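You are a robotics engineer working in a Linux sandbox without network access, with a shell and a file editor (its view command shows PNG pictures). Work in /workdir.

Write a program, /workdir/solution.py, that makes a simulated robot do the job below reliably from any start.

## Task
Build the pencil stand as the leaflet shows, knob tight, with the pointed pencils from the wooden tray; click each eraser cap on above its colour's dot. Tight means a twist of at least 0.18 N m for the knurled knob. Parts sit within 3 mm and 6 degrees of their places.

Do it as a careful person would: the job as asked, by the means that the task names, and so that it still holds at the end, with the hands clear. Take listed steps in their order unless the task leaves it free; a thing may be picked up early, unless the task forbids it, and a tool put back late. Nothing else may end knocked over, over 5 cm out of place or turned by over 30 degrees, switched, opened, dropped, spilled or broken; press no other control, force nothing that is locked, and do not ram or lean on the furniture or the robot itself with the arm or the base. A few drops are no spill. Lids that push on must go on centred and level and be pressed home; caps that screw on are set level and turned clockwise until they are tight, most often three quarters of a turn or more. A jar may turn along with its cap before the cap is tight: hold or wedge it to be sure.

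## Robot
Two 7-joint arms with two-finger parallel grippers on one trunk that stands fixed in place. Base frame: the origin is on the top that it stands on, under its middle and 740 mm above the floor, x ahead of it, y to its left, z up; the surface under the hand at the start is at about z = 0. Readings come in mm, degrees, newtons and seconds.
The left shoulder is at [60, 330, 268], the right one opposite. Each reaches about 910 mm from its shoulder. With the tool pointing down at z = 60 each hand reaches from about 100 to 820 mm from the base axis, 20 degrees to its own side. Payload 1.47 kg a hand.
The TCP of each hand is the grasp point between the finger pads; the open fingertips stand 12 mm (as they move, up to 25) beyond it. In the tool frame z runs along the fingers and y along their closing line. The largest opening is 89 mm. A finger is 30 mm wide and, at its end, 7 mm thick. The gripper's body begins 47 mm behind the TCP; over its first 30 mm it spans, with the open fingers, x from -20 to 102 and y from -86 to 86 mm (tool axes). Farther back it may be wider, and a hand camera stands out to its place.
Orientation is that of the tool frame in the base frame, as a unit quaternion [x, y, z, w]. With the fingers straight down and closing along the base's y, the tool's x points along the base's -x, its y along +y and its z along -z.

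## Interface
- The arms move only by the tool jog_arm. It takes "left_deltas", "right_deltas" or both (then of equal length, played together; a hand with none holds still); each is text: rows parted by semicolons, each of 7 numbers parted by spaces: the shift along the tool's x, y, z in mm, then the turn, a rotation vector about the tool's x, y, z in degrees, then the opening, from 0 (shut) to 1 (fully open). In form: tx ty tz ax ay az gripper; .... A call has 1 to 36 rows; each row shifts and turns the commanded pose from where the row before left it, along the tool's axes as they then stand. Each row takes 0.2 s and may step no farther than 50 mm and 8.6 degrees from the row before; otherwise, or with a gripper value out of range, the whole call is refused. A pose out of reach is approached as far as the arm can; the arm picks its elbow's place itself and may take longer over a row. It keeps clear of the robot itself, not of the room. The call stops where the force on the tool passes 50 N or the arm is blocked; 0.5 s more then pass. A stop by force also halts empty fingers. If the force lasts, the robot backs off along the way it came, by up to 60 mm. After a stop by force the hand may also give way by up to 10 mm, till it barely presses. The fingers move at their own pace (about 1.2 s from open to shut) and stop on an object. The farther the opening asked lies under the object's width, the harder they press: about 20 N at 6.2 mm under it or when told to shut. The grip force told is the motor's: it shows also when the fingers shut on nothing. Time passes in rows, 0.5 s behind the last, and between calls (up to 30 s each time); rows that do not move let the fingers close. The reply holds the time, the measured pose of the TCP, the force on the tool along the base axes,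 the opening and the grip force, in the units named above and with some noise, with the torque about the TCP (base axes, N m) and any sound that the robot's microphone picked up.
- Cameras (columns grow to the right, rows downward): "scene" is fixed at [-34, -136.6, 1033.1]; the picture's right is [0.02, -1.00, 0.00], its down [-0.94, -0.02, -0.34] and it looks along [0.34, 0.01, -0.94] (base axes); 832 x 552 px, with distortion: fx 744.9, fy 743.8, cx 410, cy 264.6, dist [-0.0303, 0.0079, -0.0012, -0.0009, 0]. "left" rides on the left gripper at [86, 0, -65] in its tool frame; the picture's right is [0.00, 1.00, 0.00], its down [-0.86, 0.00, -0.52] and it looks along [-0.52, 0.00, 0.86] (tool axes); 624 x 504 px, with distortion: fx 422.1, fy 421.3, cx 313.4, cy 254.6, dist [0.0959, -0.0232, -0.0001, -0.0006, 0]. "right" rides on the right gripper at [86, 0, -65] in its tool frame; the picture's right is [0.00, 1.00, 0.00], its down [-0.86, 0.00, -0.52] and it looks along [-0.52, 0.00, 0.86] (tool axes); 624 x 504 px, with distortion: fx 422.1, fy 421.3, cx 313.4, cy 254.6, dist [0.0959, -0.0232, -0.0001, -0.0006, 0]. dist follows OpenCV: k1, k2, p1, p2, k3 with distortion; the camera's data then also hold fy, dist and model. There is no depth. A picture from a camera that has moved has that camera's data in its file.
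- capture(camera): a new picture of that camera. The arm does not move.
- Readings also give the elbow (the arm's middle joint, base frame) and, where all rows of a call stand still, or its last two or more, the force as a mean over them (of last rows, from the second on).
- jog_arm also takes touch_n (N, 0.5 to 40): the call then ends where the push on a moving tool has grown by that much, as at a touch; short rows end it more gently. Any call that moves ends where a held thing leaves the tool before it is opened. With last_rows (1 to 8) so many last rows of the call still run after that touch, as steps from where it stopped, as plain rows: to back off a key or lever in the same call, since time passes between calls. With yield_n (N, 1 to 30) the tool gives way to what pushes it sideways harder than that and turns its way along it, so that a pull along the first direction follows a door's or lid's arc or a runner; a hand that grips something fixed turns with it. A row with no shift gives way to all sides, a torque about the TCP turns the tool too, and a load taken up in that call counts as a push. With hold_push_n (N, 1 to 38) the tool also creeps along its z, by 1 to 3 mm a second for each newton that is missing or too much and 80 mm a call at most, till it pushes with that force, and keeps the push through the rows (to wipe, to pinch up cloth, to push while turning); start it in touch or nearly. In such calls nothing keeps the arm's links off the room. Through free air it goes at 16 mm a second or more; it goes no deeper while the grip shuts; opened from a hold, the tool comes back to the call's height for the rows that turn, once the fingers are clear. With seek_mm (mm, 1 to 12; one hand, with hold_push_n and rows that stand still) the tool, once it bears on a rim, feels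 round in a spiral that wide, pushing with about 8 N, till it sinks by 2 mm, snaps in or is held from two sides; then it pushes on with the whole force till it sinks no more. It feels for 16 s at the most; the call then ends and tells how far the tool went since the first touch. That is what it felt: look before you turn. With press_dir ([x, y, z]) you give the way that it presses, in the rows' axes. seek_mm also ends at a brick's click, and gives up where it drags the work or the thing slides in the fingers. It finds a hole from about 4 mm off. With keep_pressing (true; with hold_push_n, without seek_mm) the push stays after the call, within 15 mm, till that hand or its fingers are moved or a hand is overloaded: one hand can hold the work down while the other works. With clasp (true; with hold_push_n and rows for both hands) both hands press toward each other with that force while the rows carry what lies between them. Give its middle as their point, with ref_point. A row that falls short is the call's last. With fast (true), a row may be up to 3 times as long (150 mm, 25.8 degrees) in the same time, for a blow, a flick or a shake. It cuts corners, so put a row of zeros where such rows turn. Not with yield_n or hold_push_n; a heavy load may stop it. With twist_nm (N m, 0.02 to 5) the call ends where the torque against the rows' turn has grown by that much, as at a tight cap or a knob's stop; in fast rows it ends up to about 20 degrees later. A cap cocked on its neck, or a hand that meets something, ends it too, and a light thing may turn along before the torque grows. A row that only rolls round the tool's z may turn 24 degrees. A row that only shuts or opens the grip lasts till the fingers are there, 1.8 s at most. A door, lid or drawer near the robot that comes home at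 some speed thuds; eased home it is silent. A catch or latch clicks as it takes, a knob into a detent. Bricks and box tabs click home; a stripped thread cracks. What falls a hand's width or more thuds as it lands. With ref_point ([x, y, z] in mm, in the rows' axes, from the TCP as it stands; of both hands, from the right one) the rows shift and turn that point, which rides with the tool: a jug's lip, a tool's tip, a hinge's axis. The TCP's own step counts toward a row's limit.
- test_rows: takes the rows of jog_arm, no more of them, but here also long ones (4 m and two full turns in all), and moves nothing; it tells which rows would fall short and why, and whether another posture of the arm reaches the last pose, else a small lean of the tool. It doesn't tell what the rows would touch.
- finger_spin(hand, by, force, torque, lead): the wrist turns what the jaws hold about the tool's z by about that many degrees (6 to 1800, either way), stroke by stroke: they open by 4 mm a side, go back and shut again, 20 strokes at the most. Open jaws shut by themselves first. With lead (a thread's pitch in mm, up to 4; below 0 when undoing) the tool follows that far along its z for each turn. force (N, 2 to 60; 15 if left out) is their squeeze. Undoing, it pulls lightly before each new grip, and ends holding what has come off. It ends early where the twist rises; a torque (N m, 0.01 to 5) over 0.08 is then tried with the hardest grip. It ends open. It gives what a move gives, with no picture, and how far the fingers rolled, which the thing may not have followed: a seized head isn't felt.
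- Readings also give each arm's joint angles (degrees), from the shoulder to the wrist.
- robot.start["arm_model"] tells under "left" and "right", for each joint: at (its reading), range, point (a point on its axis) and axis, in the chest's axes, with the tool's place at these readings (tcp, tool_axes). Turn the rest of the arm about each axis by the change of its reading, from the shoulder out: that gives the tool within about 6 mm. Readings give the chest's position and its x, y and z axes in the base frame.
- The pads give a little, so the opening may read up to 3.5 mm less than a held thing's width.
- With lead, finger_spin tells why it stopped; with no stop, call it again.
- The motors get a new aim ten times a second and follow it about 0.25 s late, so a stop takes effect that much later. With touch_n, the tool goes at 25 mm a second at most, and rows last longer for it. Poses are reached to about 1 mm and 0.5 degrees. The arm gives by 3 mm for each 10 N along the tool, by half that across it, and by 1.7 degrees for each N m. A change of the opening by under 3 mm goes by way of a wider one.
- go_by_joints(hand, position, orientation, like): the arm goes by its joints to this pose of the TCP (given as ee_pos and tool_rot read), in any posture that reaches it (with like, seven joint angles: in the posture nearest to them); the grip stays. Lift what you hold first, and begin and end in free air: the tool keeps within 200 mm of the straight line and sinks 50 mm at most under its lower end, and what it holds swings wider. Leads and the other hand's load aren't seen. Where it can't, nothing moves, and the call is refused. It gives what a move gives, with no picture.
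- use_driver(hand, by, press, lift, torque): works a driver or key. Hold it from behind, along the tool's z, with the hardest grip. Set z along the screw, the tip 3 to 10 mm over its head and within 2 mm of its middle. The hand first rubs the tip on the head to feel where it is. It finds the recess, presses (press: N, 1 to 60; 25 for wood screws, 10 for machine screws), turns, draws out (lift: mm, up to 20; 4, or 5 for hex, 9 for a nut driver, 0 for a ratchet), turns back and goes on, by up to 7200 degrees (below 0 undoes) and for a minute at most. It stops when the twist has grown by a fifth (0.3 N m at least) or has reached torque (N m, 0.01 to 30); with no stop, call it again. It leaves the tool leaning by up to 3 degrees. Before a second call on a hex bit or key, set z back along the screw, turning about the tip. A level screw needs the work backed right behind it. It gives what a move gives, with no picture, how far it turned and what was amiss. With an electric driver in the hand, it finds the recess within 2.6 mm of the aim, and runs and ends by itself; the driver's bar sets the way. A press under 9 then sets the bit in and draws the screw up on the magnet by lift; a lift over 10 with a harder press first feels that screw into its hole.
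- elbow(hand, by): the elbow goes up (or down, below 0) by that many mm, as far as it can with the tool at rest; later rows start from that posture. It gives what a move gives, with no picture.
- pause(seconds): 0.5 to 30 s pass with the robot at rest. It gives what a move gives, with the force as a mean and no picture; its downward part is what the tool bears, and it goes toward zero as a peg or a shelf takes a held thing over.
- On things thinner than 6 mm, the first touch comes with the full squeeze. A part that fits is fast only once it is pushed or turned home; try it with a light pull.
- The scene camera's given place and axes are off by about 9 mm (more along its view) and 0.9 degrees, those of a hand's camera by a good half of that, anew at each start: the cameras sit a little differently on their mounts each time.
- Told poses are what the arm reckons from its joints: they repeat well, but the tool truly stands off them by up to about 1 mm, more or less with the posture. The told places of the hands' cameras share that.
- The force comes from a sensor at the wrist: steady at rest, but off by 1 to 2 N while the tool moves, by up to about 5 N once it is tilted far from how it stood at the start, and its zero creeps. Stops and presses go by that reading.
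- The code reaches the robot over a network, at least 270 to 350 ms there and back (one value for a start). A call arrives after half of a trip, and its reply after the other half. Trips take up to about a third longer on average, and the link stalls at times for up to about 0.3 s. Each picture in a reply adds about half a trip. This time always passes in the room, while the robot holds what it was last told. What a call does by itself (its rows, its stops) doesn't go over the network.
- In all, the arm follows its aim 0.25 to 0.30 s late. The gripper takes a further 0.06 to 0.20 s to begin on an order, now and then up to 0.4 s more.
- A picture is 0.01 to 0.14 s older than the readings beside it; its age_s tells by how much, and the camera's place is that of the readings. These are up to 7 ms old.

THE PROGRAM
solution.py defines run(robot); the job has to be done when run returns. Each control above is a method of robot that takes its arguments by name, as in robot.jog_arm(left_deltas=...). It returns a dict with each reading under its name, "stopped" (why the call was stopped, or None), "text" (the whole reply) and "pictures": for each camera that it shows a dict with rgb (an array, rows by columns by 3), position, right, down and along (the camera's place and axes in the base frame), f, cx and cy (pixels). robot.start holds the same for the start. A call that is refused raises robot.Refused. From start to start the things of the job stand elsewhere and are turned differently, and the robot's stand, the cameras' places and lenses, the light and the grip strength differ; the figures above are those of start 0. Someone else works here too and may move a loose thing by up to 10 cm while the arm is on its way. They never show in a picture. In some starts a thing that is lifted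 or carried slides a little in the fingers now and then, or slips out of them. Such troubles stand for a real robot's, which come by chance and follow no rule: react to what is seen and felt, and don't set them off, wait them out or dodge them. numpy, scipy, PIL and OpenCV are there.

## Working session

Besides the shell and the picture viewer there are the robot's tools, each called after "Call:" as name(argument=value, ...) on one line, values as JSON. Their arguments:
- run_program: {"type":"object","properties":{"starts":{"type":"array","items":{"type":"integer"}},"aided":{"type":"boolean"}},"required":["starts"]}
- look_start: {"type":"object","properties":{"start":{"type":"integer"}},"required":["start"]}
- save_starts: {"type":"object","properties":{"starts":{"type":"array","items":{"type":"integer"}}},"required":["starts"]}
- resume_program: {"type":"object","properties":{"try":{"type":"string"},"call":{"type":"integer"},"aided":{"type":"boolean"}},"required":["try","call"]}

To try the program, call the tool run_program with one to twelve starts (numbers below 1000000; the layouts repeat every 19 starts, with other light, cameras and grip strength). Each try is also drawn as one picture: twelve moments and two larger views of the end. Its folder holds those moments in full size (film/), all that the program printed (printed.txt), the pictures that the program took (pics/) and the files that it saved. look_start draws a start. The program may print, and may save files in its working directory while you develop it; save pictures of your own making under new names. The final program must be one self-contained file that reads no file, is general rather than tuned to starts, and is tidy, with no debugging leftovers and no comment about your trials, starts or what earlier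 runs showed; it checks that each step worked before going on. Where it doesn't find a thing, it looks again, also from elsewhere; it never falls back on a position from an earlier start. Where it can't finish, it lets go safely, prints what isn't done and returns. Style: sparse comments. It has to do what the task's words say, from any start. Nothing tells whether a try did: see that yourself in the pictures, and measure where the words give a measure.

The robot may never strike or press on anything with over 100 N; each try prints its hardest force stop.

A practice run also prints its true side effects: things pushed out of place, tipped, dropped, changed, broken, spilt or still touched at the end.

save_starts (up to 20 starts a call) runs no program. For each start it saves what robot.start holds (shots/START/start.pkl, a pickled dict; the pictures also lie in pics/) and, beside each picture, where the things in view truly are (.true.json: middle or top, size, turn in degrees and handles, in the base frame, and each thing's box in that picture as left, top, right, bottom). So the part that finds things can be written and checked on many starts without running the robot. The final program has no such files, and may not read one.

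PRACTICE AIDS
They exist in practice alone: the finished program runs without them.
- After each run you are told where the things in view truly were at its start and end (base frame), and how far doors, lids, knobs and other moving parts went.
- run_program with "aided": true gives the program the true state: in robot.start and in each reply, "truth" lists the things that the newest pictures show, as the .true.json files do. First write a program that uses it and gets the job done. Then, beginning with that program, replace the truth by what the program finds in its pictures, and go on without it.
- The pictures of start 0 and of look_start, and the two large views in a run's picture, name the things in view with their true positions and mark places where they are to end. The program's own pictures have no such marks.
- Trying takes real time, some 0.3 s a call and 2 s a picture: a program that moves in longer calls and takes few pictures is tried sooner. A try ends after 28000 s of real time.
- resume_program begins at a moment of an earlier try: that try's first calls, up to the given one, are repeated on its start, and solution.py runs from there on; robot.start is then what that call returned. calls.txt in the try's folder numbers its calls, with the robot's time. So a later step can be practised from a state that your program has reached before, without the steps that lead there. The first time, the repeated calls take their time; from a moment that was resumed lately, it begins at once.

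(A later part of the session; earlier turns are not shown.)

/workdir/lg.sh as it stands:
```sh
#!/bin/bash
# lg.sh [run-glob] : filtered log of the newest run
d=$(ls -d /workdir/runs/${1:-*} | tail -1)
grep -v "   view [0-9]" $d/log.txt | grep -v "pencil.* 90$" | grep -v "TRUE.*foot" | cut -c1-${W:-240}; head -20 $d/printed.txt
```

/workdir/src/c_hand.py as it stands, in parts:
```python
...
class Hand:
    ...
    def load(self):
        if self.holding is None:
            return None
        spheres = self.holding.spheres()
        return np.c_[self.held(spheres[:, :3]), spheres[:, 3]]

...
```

View /workdir/start0/pics/000_scene.png

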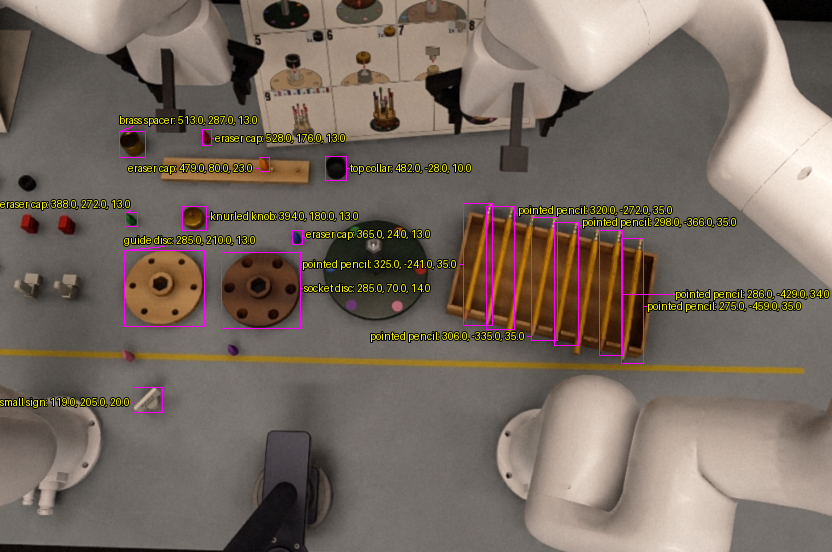

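```bash
cd /workdir && W=220 ./lg.sh 015_start4 | sed -n '/STEP 1 /,/STEP 2 /p;/STEP 5 /,/STEP 7 /p'
```

```text
STEP 1 the socket disc real 118 cpu 20
77 148s approach/go r [223.8, 18.1, 155.2] [67, -16, 0, 149, -10, 39, -135] -> [223.6, 18.3, 155.1] F [-0.1, -0.4, 0.1] Tz 0.01 gap 88.8 
78 150s approach/set_fingers r {2x[0 0 0 0 0 0 0.55]} -> [223.8, 18.1, 155.2] F [0.0, -0.2, 0.2] Tz 0.01 gap 48.9 
  # sight socket disc False 0.78 [287.04  55.7    0.  ]
  # refined socket disc [288.04  55.53  13.51] 30.2 0.0 0.88
   TRUE  socket disc [288.0, 55.0, 14.0] yaw -90.0 tilt 0 err [-0.  -0.5  0.5]
81 156s approach/go r [290.2, 57.7, 101.8] [56, 33, 0, 93, 6, 89, 9] -> [290.7, 56.8, 101.9] F [-0.4, 0.3, 0.0] Tz 0.04 gap 48.9 
  # refined socket disc [287.59  55.42  14.02] 30.38 0.0 0.75
   TRUE  socket disc [288.0, 55.0, 14.0] yaw -90.0 tilt 0 err [ 0.4 -0.4 -0. ]
84 159s grip/slide r {2x[7.15 -0.13 10.55 -0.05 0 -0.08 0.55]} -> [289.7, 57.0, 76.5] F [-0.3, 0.6, 0.4] Tz 0.05 gap 48.9 
85 162s grip/slide r {11x[1.67 0 2.38 0 0 -0 0.55], touch_n: 5} -> [290.0, 57.5, 44.1] F [-0.2, 0.3, 0.2] Tz 0.04 gap 48.9 
86 164s grip/set_fingers r {2x[0 0 0 0 0 0 0]} -> [290.0, 57.5, 44.2] F [-0.2, -0.1, 0.2] Tz 0.04 gap 32.8 
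  # gripped 32.8 34 [ 0.29 -0.08 -0.09]
87 166s take/slide r {3x[-11.09 -0 -15.84 -0 0 -0 0]} -> [289.6, 57.5, 102.7] F [-0.2, 0.3, -0.5] Tz 0.02 gap 32.8 
  # in hand [ 0.16 -0.29  0.09] [ 0.49  0.21 -0.09] 0.54 32.8
   TRUE held socket disc [288.0, 55.0, 72.0] yaw -90.0 tilt 0 err [ 0.4 -0.3 -0. ] tool [ 0.1  0.5 -0. ] 
90 169s mount/go r [289.5, 57.2, 151.9] [55, 30, 2, 90, 5, 95, 10] -> [289.4, 57.3, 151.5] F [0.0, 0.2, -0.9] Tz 0.02 gap 32.8 
91 171s mount/go r [322.2, -92.7, 244.2] [43, 7, 0, 106, -1, 102, -2] -> [322.6, -94.0, 244.4] F [-0.3, 0.5, -0.8] Tz 0.05 gap 32.8 
92 172s mount/go r [322.2, -92.7, 194.2] [43, 9, 0, 112, -1, 94, -2] -> [322.7, -93.0, 194.7] F [-0.2, 0.5, -0.6] Tz 0.04 gap 32.8 
  # in hand [ 0.1  -0.16 -0.1 ] [0.13 0.08 0.02] 0.6 32.8
   TRUE held socket disc [321.0, -95.0, 164.0] yaw -90.0 tilt 0 err [ 0.6  0.1 -0.2] tool [ 0.5  0.4 -0.1] 
95 175s lower/slide r {1x[12.62 0 18.02 0 0 0 0]} -> [322.6, -92.8, 172.9] F [0.0, 0.3, -1.0] Tz 0.02 gap 32.8 
96 176s lower/slide r {1x[-0.09 -0.37 0.06 0 0 0 0]} -> [322.7, -92.7, 172.5] F [-0.2, 0.3, -1.0] Tz 0.03 gap 32.8 
97 184s lower/slide r {36x[1.69 0 2.41 0 0 0 0], touch_n: 5} -> [322.3, -92.8, 66.6] F [-0.3, 0.5, -0.8] Tz 0.04 gap 32.8 
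98 186s lower/slide r {4x[1.69 0 2.41 0 0 0 0], touch_n: 5} -> [322.6, -92.5, 58.4] F [-0.4, 0.2, 0.2] Tz 0.01 gap 32.8 stopped in row 4 (right hand): TOUCH
  # lowered [0. 0. 0.] [0.37 0.04 0.12]
99 188s release/set_fingers r {2x[0 0 0 0 0 0 0.46]} -> [322.5, -92.5, 58.3] F [-0.2, 0.5, 0.2] Tz 0.04 gap 41.2 
100 189s release/slide r {5x[-14.39 0.03 -20.42 0 0 0 0.46]} -> [321.8, -93.0, 183.2] F [0.0, 0.4, 0.1] Tz 0.02 gap 41.2 
  # check socket disc [-0.62 -0.34 -1.39] -0.18 0.6
   TRUE placed socket disc [320.0, -95.0, 28.0] yaw -90.0 tilt 0 err [ 0.  -0.2 -0.1]
CHECKPOINT 2 102
STEP 2 the brass spacer real 168 cpu 20
STEP 5 the knob real 259 cpu 22
177 312s park/go r [442.9, -364.0, 242.5] [-6, -17, 1, 132, 0, 65, -2] -> [443.2, -364.9, 243.0] F [0.2, 0.0, -0.1] Tz 0.01 gap 38.8 
178 315s park/go r [304.1, -648.1, 321.5] [-53, -15, 0, 117, 0, 78, -1] -> [304.8, -647.2, 321.5] F [0.2, 0.4, 0.2] Tz -0.01 gap 38.8 
179 317s park/go r [-9.5, -723.9, 400.0] [-100, -14, 0, 103, 0, 91, 0] -> [-9.7, -723.6, 400.4] F [0.4, 0.2, 0.0] Tz 0.0 gap 38.8 
180 319s approach/go l [-10.4, 723.8, 449.2] [-102, -10, 1, 91, 0, 99, 0] -> [-9.8, 724.1, 449.4] F [0.2, 0.0, -0.1] Tz -0.01 gap 88.8 
181 321s approach/go l [263.1, 564.9, 472.5] [-49, -25, 0, 100, 0, 105, 36] -> [263.3, 564.2, 472.6] F [0.0, 0.0, -0.2] Tz -0.01 gap 88.8 
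182 323s approach/go l [576.9, 262.8, 158.5] [3, 15, 0, 109, 12, 58, 72] -> [576.1, 262.3, 158.1] F [0.1, -0.2, -0.2] Tz -0.01 gap 88.8 
183 325s approach/go l [576.9, 262.8, 108.5] [4, 20, 0, 112, 14, 51, 70] -> [576.7, 262.6, 108.3] F [-0.3, -0.1, -0.4] Tz 0.01 gap 88.8 
184 327s approach/set_fingers l {2x[0 0 0 0 0 0 0.52]} -> [576.8, 262.6, 108.6] F [0.4, 0.1, 0.0] Tz -0.02 gap 46.3 
  # sight knob False 0.78 [569.36 232.17   0.  ]
  # refined knob [569.46 232.43  12.65] 0.0 0.0 0.84
   TRUE  knob [569.0, 232.0, 13.0] yaw -69.0 tilt 0 err [-0.5 -0.4  0.4]
187 331s approach/go l [569.5, 232.4, 85.4] [11, 20, 0, 116, 0, 44, -4] -> [569.2, 232.4, 85.1] F [0.1, -0.5, 0.0] Tz 0.0 gap 46.3 
  # refined knob [569.47 231.99  11.97] 0.0 0.0 0.68
   TRUE  knob [569.0, 232.0, 13.0] yaw -69.0 tilt 0 err [-0.5  0.   1. ]
190 335s grip/slide l {2x[0.06 0.21 14.84 0 0 0 0.52]} -> [569.9, 232.1, 55.9] F [0.0, -0.1, 0.2] Tz 0.0 gap 46.3 
191 338s grip/slide l {10x[0 -0 2.9 0 0 0 0.52], touch_n: 5} -> [569.7, 232.1, 26.6] F [0.4, 0.1, 0.1] Tz 0.0 gap 46.3 
192 339s grip/set_fingers l {2x[0 0 0 0 0 0 0]} -> [569.7, 232.0, 26.9] F [0.0, -0.4, 0.2] Tz 0.01 gap 32.1 
  # gripped 32.1 31.5 [0.23 0.01 0.18]
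193 341s take/slide l {3x[0 -0 -19.33 0 0 0 0]} -> [569.3, 231.9, 84.8] F [0.3, -0.1, -0.8] Tz 0.0 gap 32.1 
  # in hand [ 0.17  0.08 -0.63] [-0.07  0.59 -0.  ] 0.81 32.1
   TRUE held knob [569.0, 233.0, 70.0] yaw -69.0 tilt 0 err [-0.3  0.6  0. ] tool [-0.5 -0.4 -0. ] 
196 346s mount/go l [319.9, -95.6, 227.4] [59, 6, 0, 110, 0, 64, -2] -> [320.3, -95.8, 227.1] F [-0.2, 0.0, -0.9] Tz 0.0 gap 32.1 
197 348s mount/go l [319.9, -95.6, 177.4] [59, 8, 0, 115, 0, 56, -2] -> [320.3, -95.1, 177.4] F [0.3, 0.3, -1.0] Tz -0.01 gap 32.1 
  # in hand [ 0.71  0.03 -1.36] [ 0.56 -0.2  -0.  ] 0.74 32.1
   TRUE held knob [320.0, -94.0, 163.0] yaw -114.0 tilt 0 err [-0.2  0.8  0.6] tool [-0.8 -0.3 -0.6] 
200 351s lower/slide l {1x[0 0 22 0 0 0 0]} -> [319.7, -95.5, 156.2] F [0.5, -0.3, -0.8] Tz 0.0 gap 32.1 
201 352s lower/slide l {1x[0.15 -0.13 0 0 0 0 0]} -> [319.7, -95.5, 155.8] F [0.2, 0.0, -0.8] Tz -0.01 gap 32.1 
202 354s lower/slide l {9x[0 0 2 0 0 0 0], touch_n: 5} -> [319.8, -95.8, 148.7] F [0.1, -0.1, 0.5] Tz 0.0 gap 32.1 stopped in row 6 (left hand): TOUCH
  # lowered [0. 0. 0.] [-0.06 -0.19  7.27]
203 420s mount/insert l finger_spin{by: 1440, force: 15, torque: 0.27, lead: 1.25} -> [319.6, -94.8, 145.1] F [0.2, -0.1, 0.1] Tz -0.01 gap 48.4  | fingers rolled: 1060.0 | strokes: 7
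204 484s mount/insert l finger_spin{by: 1440, force: 15, torque: 0.27, lead: 1.25} -> [319.3, -95.3, 142.7] F [0.3, 0.0, 0.1] Tz -0.01 gap 48.4  | fingers rolled: 930.0 | strokes: 6
205 519s mount/insert l finger_spin{by: 1440, force: 15, torque: 0.27, lead: 1.25} -> [319.5, -95.0, 142.1] F [0.2, 0.0, -0.2] Tz 0.0 gap 48.0 the twist at the wrist rose to the torque asked for | fingers rolled: 182.0 |
206 521s insert/slide l {2x[-0.26 -0.11 -22.5 0 0 0 0.54]} -> [319.5, -95.0, 186.8] F [0.8, -0.5, -0.2] Tz 0.0 gap 48.0 
  # check knob [-0.27 -0.85  0.95] 0.0 0.74
   TRUE placed knob [320.0, -95.0, 126.0] yaw -133.0 tilt 0 err [ 0.2  0.3 -0.5]
CHECKPOINT 6 208
STEP 6 the sign real 432 cpu 23
209 524s park/go l [319.1, -94.9, 236.5] [25, 7, 36, 109, -5, 66, -34] -> [318.9, -94.6, 237.1] F [0.4, 0.0, 0.2] Tz 0.01 gap 48.0 
210 526s park/go l [479.0, 252.9, 360.8] [-6, -9, 18, 104, -2, 86, -26] -> [478.9, 254.2, 361.7] F [0.1, 0.1, 0.2] Tz -0.01 gap 48.0 
211 529s park/go l [305.8, 519.8, 472.5] [-38, -25, 0, 100, 0, 105, -17] -> [307.2, 519.1, 472.2] F [0.4, 0.3, 0.3] Tz -0.01 gap 48.0 
212 530s park/go l [188.3, 661.4, 463.8] [-69, -18, 0, 96, 0, 102, -9] -> [189.0, 660.8, 463.5] F [0.6, 0.1, 0.0] Tz -0.01 gap 48.0 
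213 532s park/go l [-9.4, 723.9, 450.0] [-100, -10, 0, 91, 0, 99, 0] -> [-8.6, 722.9, 449.4] F [-0.2, 0.1, 0.0] Tz 0.01 gap 48.0 
214 534s park/go l [-9.4, 723.9, 400.0] [-100, -14, 0, 103, 0, 91, 0] -> [-9.7, 723.8, 399.6] F [0.3, 0.0, 0.0] Tz 0.01 gap 48.0 
215 537s approach/go r [421.1, -678.1, 344.4] [-43, 2, -2, 96, 2, 79, 45] -> [420.3, -678.0, 344.2] F [0.4, 0.4, 0.2] Tz -0.01 gap 38.8 
216 540s approach/go r [639.1, -214.5, 266.1] [10, 18, -1, 89, 5, 68, 90] -> [638.9, -215.6, 266.3] F [0.2, 0.1, -0.1] Tz -0.01 gap 38.8 
217 543s approach/go r [329.5, 272.8, 169.1] [64, 34, 0, 82, 8, 56, 134] -> [329.9, 272.2, 169.0] F [0.0, 0.4, 0.3] Tz -0.01 gap 38.8 
218 545s approach/go r [329.5, 272.8, 119.1] [64, 37, 0, 85, 9, 50, 134] -> [329.8, 273.1, 119.3] F [-0.1, 0.3, 0.1] Tz -0.01 gap 38.8 
219 547s approach/set_fingers r {2x[0 0 0 0 0 0 0.22]} -> [329.9, 273.0, 119.4] F [0.0, 0.4, 0.0] Tz -0.01 gap 19.6 
  # sight sign False 0.77 [319.11 308.54   0.  ]
  # refined sign [318.65 308.45  19.45] 2.6 0.0 0.81
   TRUE  sign [319.0, 308.0, 20.0] yaw -177.0 tilt 0 err [ 0.4 -0.5  0.6]
222 551s approach/go r [318.6, 308.5, 99.5] [68, 53, 0, 58, 0, 68, 65] -> [319.1, 308.4, 99.3] F [0.0, 0.2, 0.3] Tz -0.01 gap 19.6 
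  # refined sign [318.75 308.56  19.3 ] 2.6 0.0 0.76
   TRUE  sign [319.0, 308.0, 20.0] yaw -177.0 tilt 0 err [ 0.3 -0.6  0.7]
225 555s grip/slide r {1x[0.11 -0.1 15.35 0 0 0 0.22]} -> [318.3, 308.6, 84.0] F [0.0, 0.5, 0.1] Tz -0.01 gap 19.6 
226 559s grip/slide r {15x[0 0 2.85 0 0 0 0.22], touch_n: 5} -> [318.6, 308.2, 40.6] F [0.2, 0.3, 0.2] Tz -0.01 gap 19.6 
227 561s grip/set_fingers r {2x[0 0 0 0 0 0 0]} -> [318.6, 308.2, 40.8] F [0.2, 0.4, 0.0] Tz -0.01 gap 4.8 
  # gripped 4.8 4.4 [-0.15 -0.36 -0.52]
228 562s take/slide r {3x[0 0 -19.33 0 0 0 0]} -> [318.7, 308.4, 98.0] F [-0.1, 0.3, -0.7] Tz -0.01 gap 4.8 
  # in hand [-0.84 -0.06  0.76] [ 0.02  0.52 -0.11] 0.95 4.8
   TRUE held sign [319.0, 308.0, 77.0] yaw -178.0 tilt 0 err [-0.1 -0.7  0. ] tool [-0.2  0.7 -0. ] 
231 566s mount/go r [373.8, 119.0, 207.5] [55, 16, 0, 100, 0, 64, 9] -> [373.6, 119.1, 207.2] F [0.1, 0.2, 0.2] Tz 0.0 gap 4.8 
232 569s mount/go r [320.0, -95.2, 205.9] [42, -22, 0, 142, 0, 60, -48] -> [319.7, -95.3, 206.1] F [-0.1, 0.2, 0.1] Tz 0.0 gap 4.8 
  # in hand [-0.11 -0.01 -0.6 ] [-0.04 -0.1  -0.81] 1.0 4.8
   TRUE held sign [320.0, -95.0, 185.0] yaw -90.0 tilt 0 err [ 0.3 -0.2  0.6] tool [-0.2  0.3 -0.6] 
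235 572s lower/slide r {1x[0 0 22 0 0 0 0]} -> [320.2, -94.7, 184.2] F [0.4, 0.3, 0.2] Tz -0.01 gap 4.8 
236 573s lower/slide r {1x[-0.65 -0.03 0 0 0 0 0]} -> [320.1, -94.8, 184.4] F [0.2, 0.4, 0.1] Tz -0.01 gap 4.8 
237 576s lower/slide r {9x[0 0 1.89 0 0 0 0], touch_n: 6} -> [319.9, -94.8, 170.5] F [-0.5, 2.6, -1.3] Tz -0.01 gap 4.8 stopped in row 9 (right hand): TOUCH | heard: snap
  # lowered [0. 0. 0.] [-0.27  0.43 -0.4 ]
238 578s insert/press r {6x[0 0 0 0 0 0 0], hold_push_n: 8, press_dir: [-0.0, 0.0, 1.0]} -> [320.0, -94.8, 170.5] F [-4.7, 0.7, 6.2] Tz -0.02 gap 4.8 
239 580s release/set_fingers r {2x[0 0 0 0 0 0 0.14]} -> [319.9, -94.8, 170.5] F [-0.1, 0.2, 0.0] Tz 0.0 gap 12.7 
240 581s release/slide r {2x[0.11 -0.11 -25 0 0 0 0.14]} -> [319.5, -95.5, 217.2] F [-0.1, 0.2, -0.1] Tz -0.01 gap 12.7 
  # check sign [-0.17  0.23 -0.09] 0.49 0.84
   TRUE placed sign [320.0, -95.0, 150.0] yaw -90.0 tilt 0 err [ 0.  -0.2  0.6]
CHECKPOINT 7 242
STEP 7 measuring the guide disc real 471 cpu 23
```

```bash
cd /workdir && W=260 ./lg.sh 015_start1 | sed -n '/STEP 1 /,$p' | head -60
```

```text
STEP 1 the socket disc real 103 cpu 16
68 126s park/go l [296.1, -300.0, 196.3] [68, 40, 0, 67, 6, 69, 126] -> [296.0, -300.1, 195.9] F [-0.1, 0.1, 0.0] Tz 0.0 gap 88.9 
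69 129s park/go l [645.4, 192.2, 303.9] [12, 23, 0, 75, 4, 79, 84] -> [645.7, 191.1, 303.9] F [0.1, 0.5, -0.3] Tz -0.01 gap 88.9 
70 132s park/go l [430.6, 677.7, 389.9] [-44, 6, 0, 83, 2, 89, 42] -> [431.1, 677.0, 389.9] F [0.3, 0.0, 0.3] Tz -0.01 gap 88.9 
71 135s park/go l [-9.3, 724.0, 450.0] [-100, -10, 0, 91, 0, 99, 0] -> [-8.1, 724.3, 449.8] F [0.2, -0.2, 0.4] Tz 0.01 gap 88.9 
72 136s park/go l [-9.3, 724.0, 400.0] [-100, -14, 0, 103, 0, 91, 0] -> [-8.3, 724.3, 399.7] F [0.0, 0.2, -0.1] Tz 0.0 gap 88.9 
73 138s approach/go r [320.8, -524.7, 283.8] [-38, -27, -2, 133, 4, 78, 23] -> [321.6, -523.8, 283.4] F [-0.1, -0.3, 0.1] Tz -0.01 gap 88.9 
74 140s approach/go r [263.2, -224.4, 155.2] [20, -40, 0, 163, 9, 65, 45] -> [262.9, -224.5, 154.9] F [-0.3, -0.7, -0.6] Tz -0.01 gap 88.9 
75 142s approach/set_fingers r {2x[0 0 0 0 0 0 0.55]} -> [263.1, -224.9, 154.8] F [-0.5, -0.4, -0.3] Tz -0.01 gap 48.8 
  # sight socket disc False 0.91 [ 199.32 -187.85    0.  ]
  # refined socket disc [ 198.74 -188.21   13.6 ] 34.88 0.0 0.99
   TRUE  socket disc [199.0, -188.0, 14.0] yaw -85.0 tilt 0 err [0.3 0.2 0.4]
78 146s approach/go r [200.7, -185.9, 101.9] [47, -9, 0, 150, -2, 74, -2] -> [200.4, -186.1, 101.9] F [0.0, -0.6, -0.7] Tz -0.03 gap 48.8 
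  # refined socket disc [ 198.86 -188.36   13.71] 34.78 0.0 0.74
   TRUE  socket disc [199.0, -188.0, 14.0] yaw -85.0 tilt 0 err [0.1 0.4 0.3]
81 149s grip/slide r {2x[7.41 0.1 10.61 0.03 0 0.04 0.55]} -> [200.8, -185.7, 76.2] F [0.5, -0.5, 0.1] Tz -0.07 gap 48.8 
82 152s grip/slide r {11x[1.67 -0 2.38 0 0 -0 0.55], touch_n: 5} -> [200.5, -186.0, 44.0] F [0.5, -0.6, -0.5] Tz -0.07 gap 48.8 
83 154s grip/set_fingers r {2x[0 0 0 0 0 0 0]} -> [200.7, -185.8, 43.8] F [0.4, -0.7, 0.3] Tz -0.05 gap 32.8 
  # gripped 32.8 34 [-0.12  0.25 -0.17]
84 156s take/slide r {3x[-11.09 -0 -15.84 0 0 0 0]} -> [200.3, -186.1, 101.9] F [0.3, -0.7, -1.4] Tz -0.06 gap 32.8 
  # in hand [-0.2  -0.26  0.08] [-0.09 -0.02 -0.16] 0.64 32.8
   TRUE held socket disc [198.0, -188.0, 72.0] yaw -85.0 tilt 0 err [-0.4  0.6  0.4] tool [-0.1 -0.7 -0.4] 
87 159s mount/go r [200.4, -186.3, 151.7] [47, -16, 0, 147, -2, 84, -2] -> [200.3, -185.5, 152.0] F [0.4, -0.4, -0.6] Tz -0.05 gap 25.3 
  # DROPPED [ 200.3 -185.5  152. ]
  # spot socket disc 0 0.0 None
88 160s survey/go r [236.4, -87.2, 345.0] [54, -44, 0, 137, 0, 77, 0] -> [200.8, -185.8, 152.4] F [1.3, 0.0, 0.7] Tz -0.09 gap 0.0 stopped (right hand): the held thing left the tool
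Traceback (most recent call last):
  File "solution.py", line 1599, in run
    step(*args); job.done=n+1; checkpoint(job,str(n+1))
    ~~~~^^^^^^^
  File "solution.py", line 1427, in stack
    self.mount(kind, Seat(self, z * UP, np.arange(0, 360, kind.period or 15), STUD_TOP - z, ["post"]), insert)
    ~~~~~~~~~~^^^^^^^^^^^^^^^^^^^^^^^^^^^^^^^^^^^^^^^^^^^^^^^^^^^^^^^^^^^^^^^^^^^^^^^^^^^^^^^^^^^^^^^^^^^^^^^^
  File "solution.py", line 1380, in mount
    plan = self.take(kind, seat)
  File "solution.py", line 1332, in take
    plan, pose = self.approach(kind, seat)
                 ~~~~~~~~~~~~~^^^^^^^^^^^^
  File "solution.py", line 1274, in approach
    pose = self.locate(kind)
  File "solution.py", line 1175, in locate
    self.survey(wanted, times, until=lambda view: self.spot(kind, least, view)) or self.spot(kind, least - 0.1)
    ~~~~~~~~~~~^^^^^^^^^^^^^^^^^^^^^^^^^^^^^^^^^^^^^^^^^^^^^^^^^^^^^^^^^^^^^^^^
  File "solution.py", line 961, in survey
    self.use(hand).go(tool, q)
    ~~~~~~~~~~~~~~~~~^^^^^^^^^
  File "solution.py", line 342, in go
    self.reach(pose, like)
    ~~~~~~~~~~^^^^^^^^^^^^
  File "solution.py", line 356, in reach
    raise Trouble(f"the {self.side} arm was stopped on its way")
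<run_path>.Trouble: the right arm was stopped on its way
Traceback (most recent call last):
  File "solution.py", line 1599, in run
    step(*args); job.done=n+1; checkpoint(job,str(n+1))
    ~~~~^^^^^^^
  File "solution.py", line 1427, in stack
    self.mount(kind, Seat(self, z * UP, np.arange(0, 360, kind.period or 15), STUD_TOP - z, ["post"]), insert)
    ~~~~~~~~~~^^^^^^^^^^^^^^^^^^^^^^^^^^^^^^^^^^^^^^^^^^^^^^^^^^^^^^^^^^^^^^^^^^^^^^^^^^^^^^^^^^^^^^^^^^^^^^^^
  File "solution.py", line 1380, in mount
```

```bash
cd /workdir && W=200 ./lg.sh 015_start4 | sed -n '/STEP 8 /,/STEP 9 /p' | grep -v "/go \|set_fingers"; W=200 ./lg.sh 015_start4 | sed -n '/STEP 1[4-9] /,$p' | grep "STEP\|in hand\|TRUE held\|lowered\|snap\|check"; python3 -c "
import json
d=json.load(open('shots/0/pics/000_scene.true.json'))
print(type(d)); print([ (t['name']) for t in (d if isinstance(d,list) else d['things'])])"
```

```text
STEP 8 the green pencil real 476 cpu 23
  # refined pencil [ 316.34 -476.86   34.76] 0.0 90.0 0.92
   TRUE  pencil [316.0, -477.0, 35.0] yaw 176.0 tilt 90 err [-0.3 -0.1  0.2]
  # refined pencil [ 316.27 -476.94   34.6 ] 0.0 90.0 0.55
   TRUE  pencil [316.0, -477.0, 35.0] yaw 176.0 tilt 90 err [-0.3 -0.1  0.4]
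275 638s grip/slide r {2x[12.07 0.14 17.29 0.03 0 0.05 0.26]} -> [411.6, -483.5, 72.7] F [-0.5, -0.1, -0.4] Tz -0.02 gap 23.2 
276 640s grip/slide r {6x[1.53 -0 2.18 0 0 -0 0.26], touch_n: 5} -> [411.3, -483.6, 56.2] F [-0.7, 0.0, 0.0] Tz -0.01 gap 23.2 
  # gripped 6.9 7.7 [-0.78  0.1   0.12]
278 643s take/slide r {3x[-11.09 -0 -15.84 0 0 -0 0]} -> [410.9, -483.6, 115.1] F [-0.7, 0.0, -0.3] Tz -0.02 gap 6.9 
  # in hand [ 0.85 -0.16 -0.58] [ 0.06  0.14 -0.  ] 1.0 6.9
   TRUE held pencil [317.0, -477.0, 93.0] yaw -92.0 tilt 90 err [ 0.7 -0.  -0.1] tool [ 0.6 -0.  -0.3] 
  # in hand [ 0.07 -0.37 -0.36] [ 0.08 -0.05 -0.  ] 0.94 6.9
   TRUE held pencil [358.0, -73.0, 202.0] yaw 165.0 tilt 0 err [ 0.1 -0.3  0.7] tool [ 0.5 -0.3 -0.5] 
285 654s lower/slide r {1x[-18.02 -0 12.62 0 0 0 0]} -> [379.6, -78.2, 274.1] F [-1.0, -0.2, 0.1] Tz -0.06 gap 6.9 
286 655s lower/slide r {1x[0.13 -0.24 0.18 0 0 0 0]} -> [379.5, -78.3, 273.9] F [-0.7, 0.1, 0.0] Tz -0.02 gap 6.9 
287 658s lower/slide r {24x[-2.41 -0 1.68 0 0 0 0], touch_n: 2.5} -> [378.7, -78.3, 246.2] F [-0.6, 0.0, 0.6] Tz -0.04 gap 6.9 stopped in row 11 (right hand): TOUCH
  # lowered [0. 0. 0.] [-1.13  0.15 39.06]
288 659s lower/slide r {1x[2.46 -0 -1.71 0 0 0 0]} -> [378.6, -78.3, 249.4] F [-0.6, -0.3, -0.1] Tz -0.07 gap 6.9 
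289 660s lower/slide r {1x[-0.92 0.23 -1.41 0.01 -0.14 -0.01 0]} -> [380.6, -78.9, 249.3] F [-0.8, -0.2, -0.3] Tz -0.05 gap 6.9 
290 662s lower/slide r {16x[-2.36 0 1.65 -0 0 0 0], touch_n: 2.5} -> [379.8, -78.7, 246.1] F [-0.9, 0.1, 0.3] Tz -0.05 gap 6.9 stopped in row 3 (right hand): TOUCH
  # lowered [1.3 0.  0. ] [-0.03 -0.25 38.96]
291 663s lower/slide r {1x[2.46 -0 -1.71 0 0 0 0]} -> [380.1, -78.6, 249.2] F [-0.5, -0.1, -0.2] Tz -0.04 gap 6.9 
292 664s lower/slide r {1x[1.19 -0.34 1.61 0.01 -0.14 -0.01 0]} -> [378.5, -78.2, 249.1] F [-0.4, -0.3, -0.2] Tz -0.06 gap 6.9 
293 668s lower/slide r {16x[-2.35 0 1.65 -0 0 0 0], touch_n: 2.5} -> [378.9, -78.2, 207.3] F [-0.7, 0.1, 0.5] Tz -0.02 gap 6.9 stopped in row 16 (right hand): TOUCH
  # lowered [-1.3  0.   0. ] [-0.98 -0.11  0.16]
295 672s release/slide r {2x[14.36 -0.03 -10 0 0 0 0.17]} -> [379.2, -78.3, 241.9] F [-0.7, 0.1, -0.2] Tz -0.03 gap 14.8 
   TRUE placed pencil [357.0, -72.0, 113.0] yaw 165.0 tilt 2 err [-1.5  0.8  0.5]
CHECKPOINT 9 297
STEP 9 the blue pencil real 541 cpu 31
STEP 14 the red cap real 795 cpu 49
  # in hand [ 0.19  0.01 -0.28] [ 0.25  0.79 -0.52] 1.0 12.7
   TRUE held red cap [433.0, -54.0, 71.0] yaw -128.0 tilt 0 err [ 0.7 -0.2  0.8] tool [ 0.6 -0.3 -0.8] 
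  # in hand [ 0.14  0.02 -0.27] [ 0.21  0.71 -0.45] 1.0 12.7
   TRUE held red cap [320.0, -139.0, 247.0] yaw -89.0 tilt 0 err [ 0.1 -0.1  0.1] tool [ 0.1  0.1 -0.1] 
527 1070s lower/slide l {10x[0 0 1.96 0 0 0 0], touch_n: 6} -> [322.6, -138.9, 223.9] F [-0.6, -0.4, 0.6] Tz 0.0 gap 12.7 stopped in row 10 (left hand): TOUCH | heard: snap
  # lowered [0. 0. 0.] [-0.62 -0.6   0.39]
  # check red cap [-0.68 -0.47 -0.06] 1.62 0.96
STEP 15 the orange cap real 835 cpu 50
  # in hand [-0.04 -0.01 -0.47] [ 0.02  0.39 -0.16] 1.0 12.7
   TRUE held orange cap [410.0, 194.0, 71.0] yaw 162.0 tilt 0 err [-0.2 -0.3  0.6] tool [-0.3 -0.1 -0.6] 
  # in hand [-0.04 -0.17 -0.31] [-0.06  0.98  0.09] 1.0 12.7
   TRUE held orange cap [358.0, -117.0, 247.0] yaw 90.0 tilt 0 err [-0.4  0.   0.1] tool [-0.4 -0.  -0.1] 
561 1128s lower/slide r {10x[0 0 1.96 0 0 0 0], touch_n: 6} -> [356.9, -113.5, 224.6] F [0.2, -0.4, 0.4] Tz 0.0 gap 12.7 stopped in row 10 (right hand): TOUCH | heard: snap
  # lowered [0. 0. 0.] [0.8  0.41 0.75]
  # check orange cap [0.87 0.46 1.38] 0.07 0.84
STEP 16 the green cap real 875 cpu 51
  # in hand [ 0.52  0.02 -1.02] [ 0.28 -0.53 -0.53] 1.0 12.0
   TRUE held green cap [175.0, -101.0, 71.0] yaw -120.0 tilt 0 err [-0.5  0.1 -0.1] tool [-0.4  0.3  0.1] 
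  # in hand [-1.12  0.06  0.55] [-0.04 -4.58 -0.42] 0.91 12.0
   TRUE held green cap [359.0, -73.0, 248.0] yaw -89.0 tilt 0 err [0.1 0.6 0.7] tool [-0.1 -0.6 -0.7] 
  # lowered [0. 0. 0.] [ 0.11 -0.22 -4.38]
  # check green cap [ 0.21 -0.32  0.09] -2.25 0.48
STEP 17 the blue cap real 928 cpu 52
  # in hand [-0.13  0.06 -0.19] [ 0.1   0.43 -0.25] 1.0 12.7
   TRUE held blue cap [118.0, 84.0, 71.0] yaw -180.0 tilt 0 err [0.5 0.1 0.2] tool [-0.1 -0.5 -0.2] 
  # in hand [-1.8   0.07 -1.24] [ 0.05  0.06 -0.15] 0.71 12.5
   TRUE held blue cap [320.0, -51.0, 250.0] yaw -67.0 tilt 0 err [ 0.1 -0.   3.5] tool [ 0.1  0.1 -3.5] SLIP
  # lowered [0. 0. 0.] [ 0.51 -0.72  8.97]
  # lowered [1.3 0.  0. ] [1.28 0.8  8.96]
632 1243s lower/slide l {8x[0 0 2 0 0 -0 0], touch_n: 6} -> [325.4, -49.2, 221.2] F [-1.3, 0.0, 4.0] Tz -0.01 gap 12.5  | heard: snap
  # lowered [-1.3  0.   0. ] [-2.05 -0.26 -2.13]
  # check blue cap [-1.34 -0.15 -0.37] 4.54 0.69
STEP 18 the purple cap real 977 cpu 53
  # in hand [-0.12  0.02 -0.51] [-0.07  0.77  0.04] 1.0 12.7
   TRUE held purple cap [367.0, -74.0, 93.0] yaw -82.0 tilt 0 err [  77.  -229.1   22.7] tool [-233.4   63.3  -22.1] SLIP
  # in hand [-0.04 -0.02 -0.63] [ 0.04  0.69 -0.2 ] 1.0 12.7
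   TRUE held purple cap [324.0, -49.0, 210.0] yaw -67.0 tilt 1 err [ 42.   23.8 -36.5] tool [ 42.2 -23.6  36.4] SLIP
  # lowered [0. 0. 0.] [ 0.6   1.37 11.16]
  # lowered [1.3 0.  0. ] [ 1.23 -0.06 11.36]
  # lowered [-1.3  0.   0. ] [-1.78  0.36 11.36]
  # lowered [0.65 1.13 0.  ] [ 0.75  0.65 -3.74]
  # check purple cap [ 0.14 -1.1  -1.97] 0.74 0.21
STEP 19 the pink cap real 1041 cpu 54
  # in hand [ 0.06  0.08 -1.27] [-0.18  1.21  0.29] 1.0 12.5
   TRUE held pink cap [367.0, -74.0, 93.0] yaw -82.0 tilt 0 err [  10.  -260.2   24.1] tool [-179.4 -188.7  -24.6] SLIP
  # in hand [-1.59 -0.08  0.45] [ 0.01 -2.64  0.06] 0.96 12.5
   TRUE held pink cap [324.0, -138.0, 210.0] yaw -88.0 tilt 1 err [ 42.7 -21.3 -36.4] tool [42.7 21.4 36.2] SLIP
699 1355s lower/slide r {10x[0 0 1.96 0 0 0 0], touch_n: 6} -> [282.4, -114.3, 222.1] F [-0.4, -1.0, 0.7] Tz -0.01 gap 12.5 stopped in row 10 (right hand): TOUCH | heard: snap
  # lowered [0. 0. 0.] [ 0.89  0.23 -0.69]
  # check pink cap [0.98 0.07 0.37] 0.52 0.95
<class 'dict'>
['socket disc', 'brass spacer', 'guide disc', 'top collar', 'pointed pencil', 'pointed pencil', 'pointed pencil', 'pointed pencil', 'pointed pencil', 'pointed pencil', 'knurled knob', 'small sign', 'eraser cap', 'eraser cap', 'eraser cap', 'eraser cap']
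```

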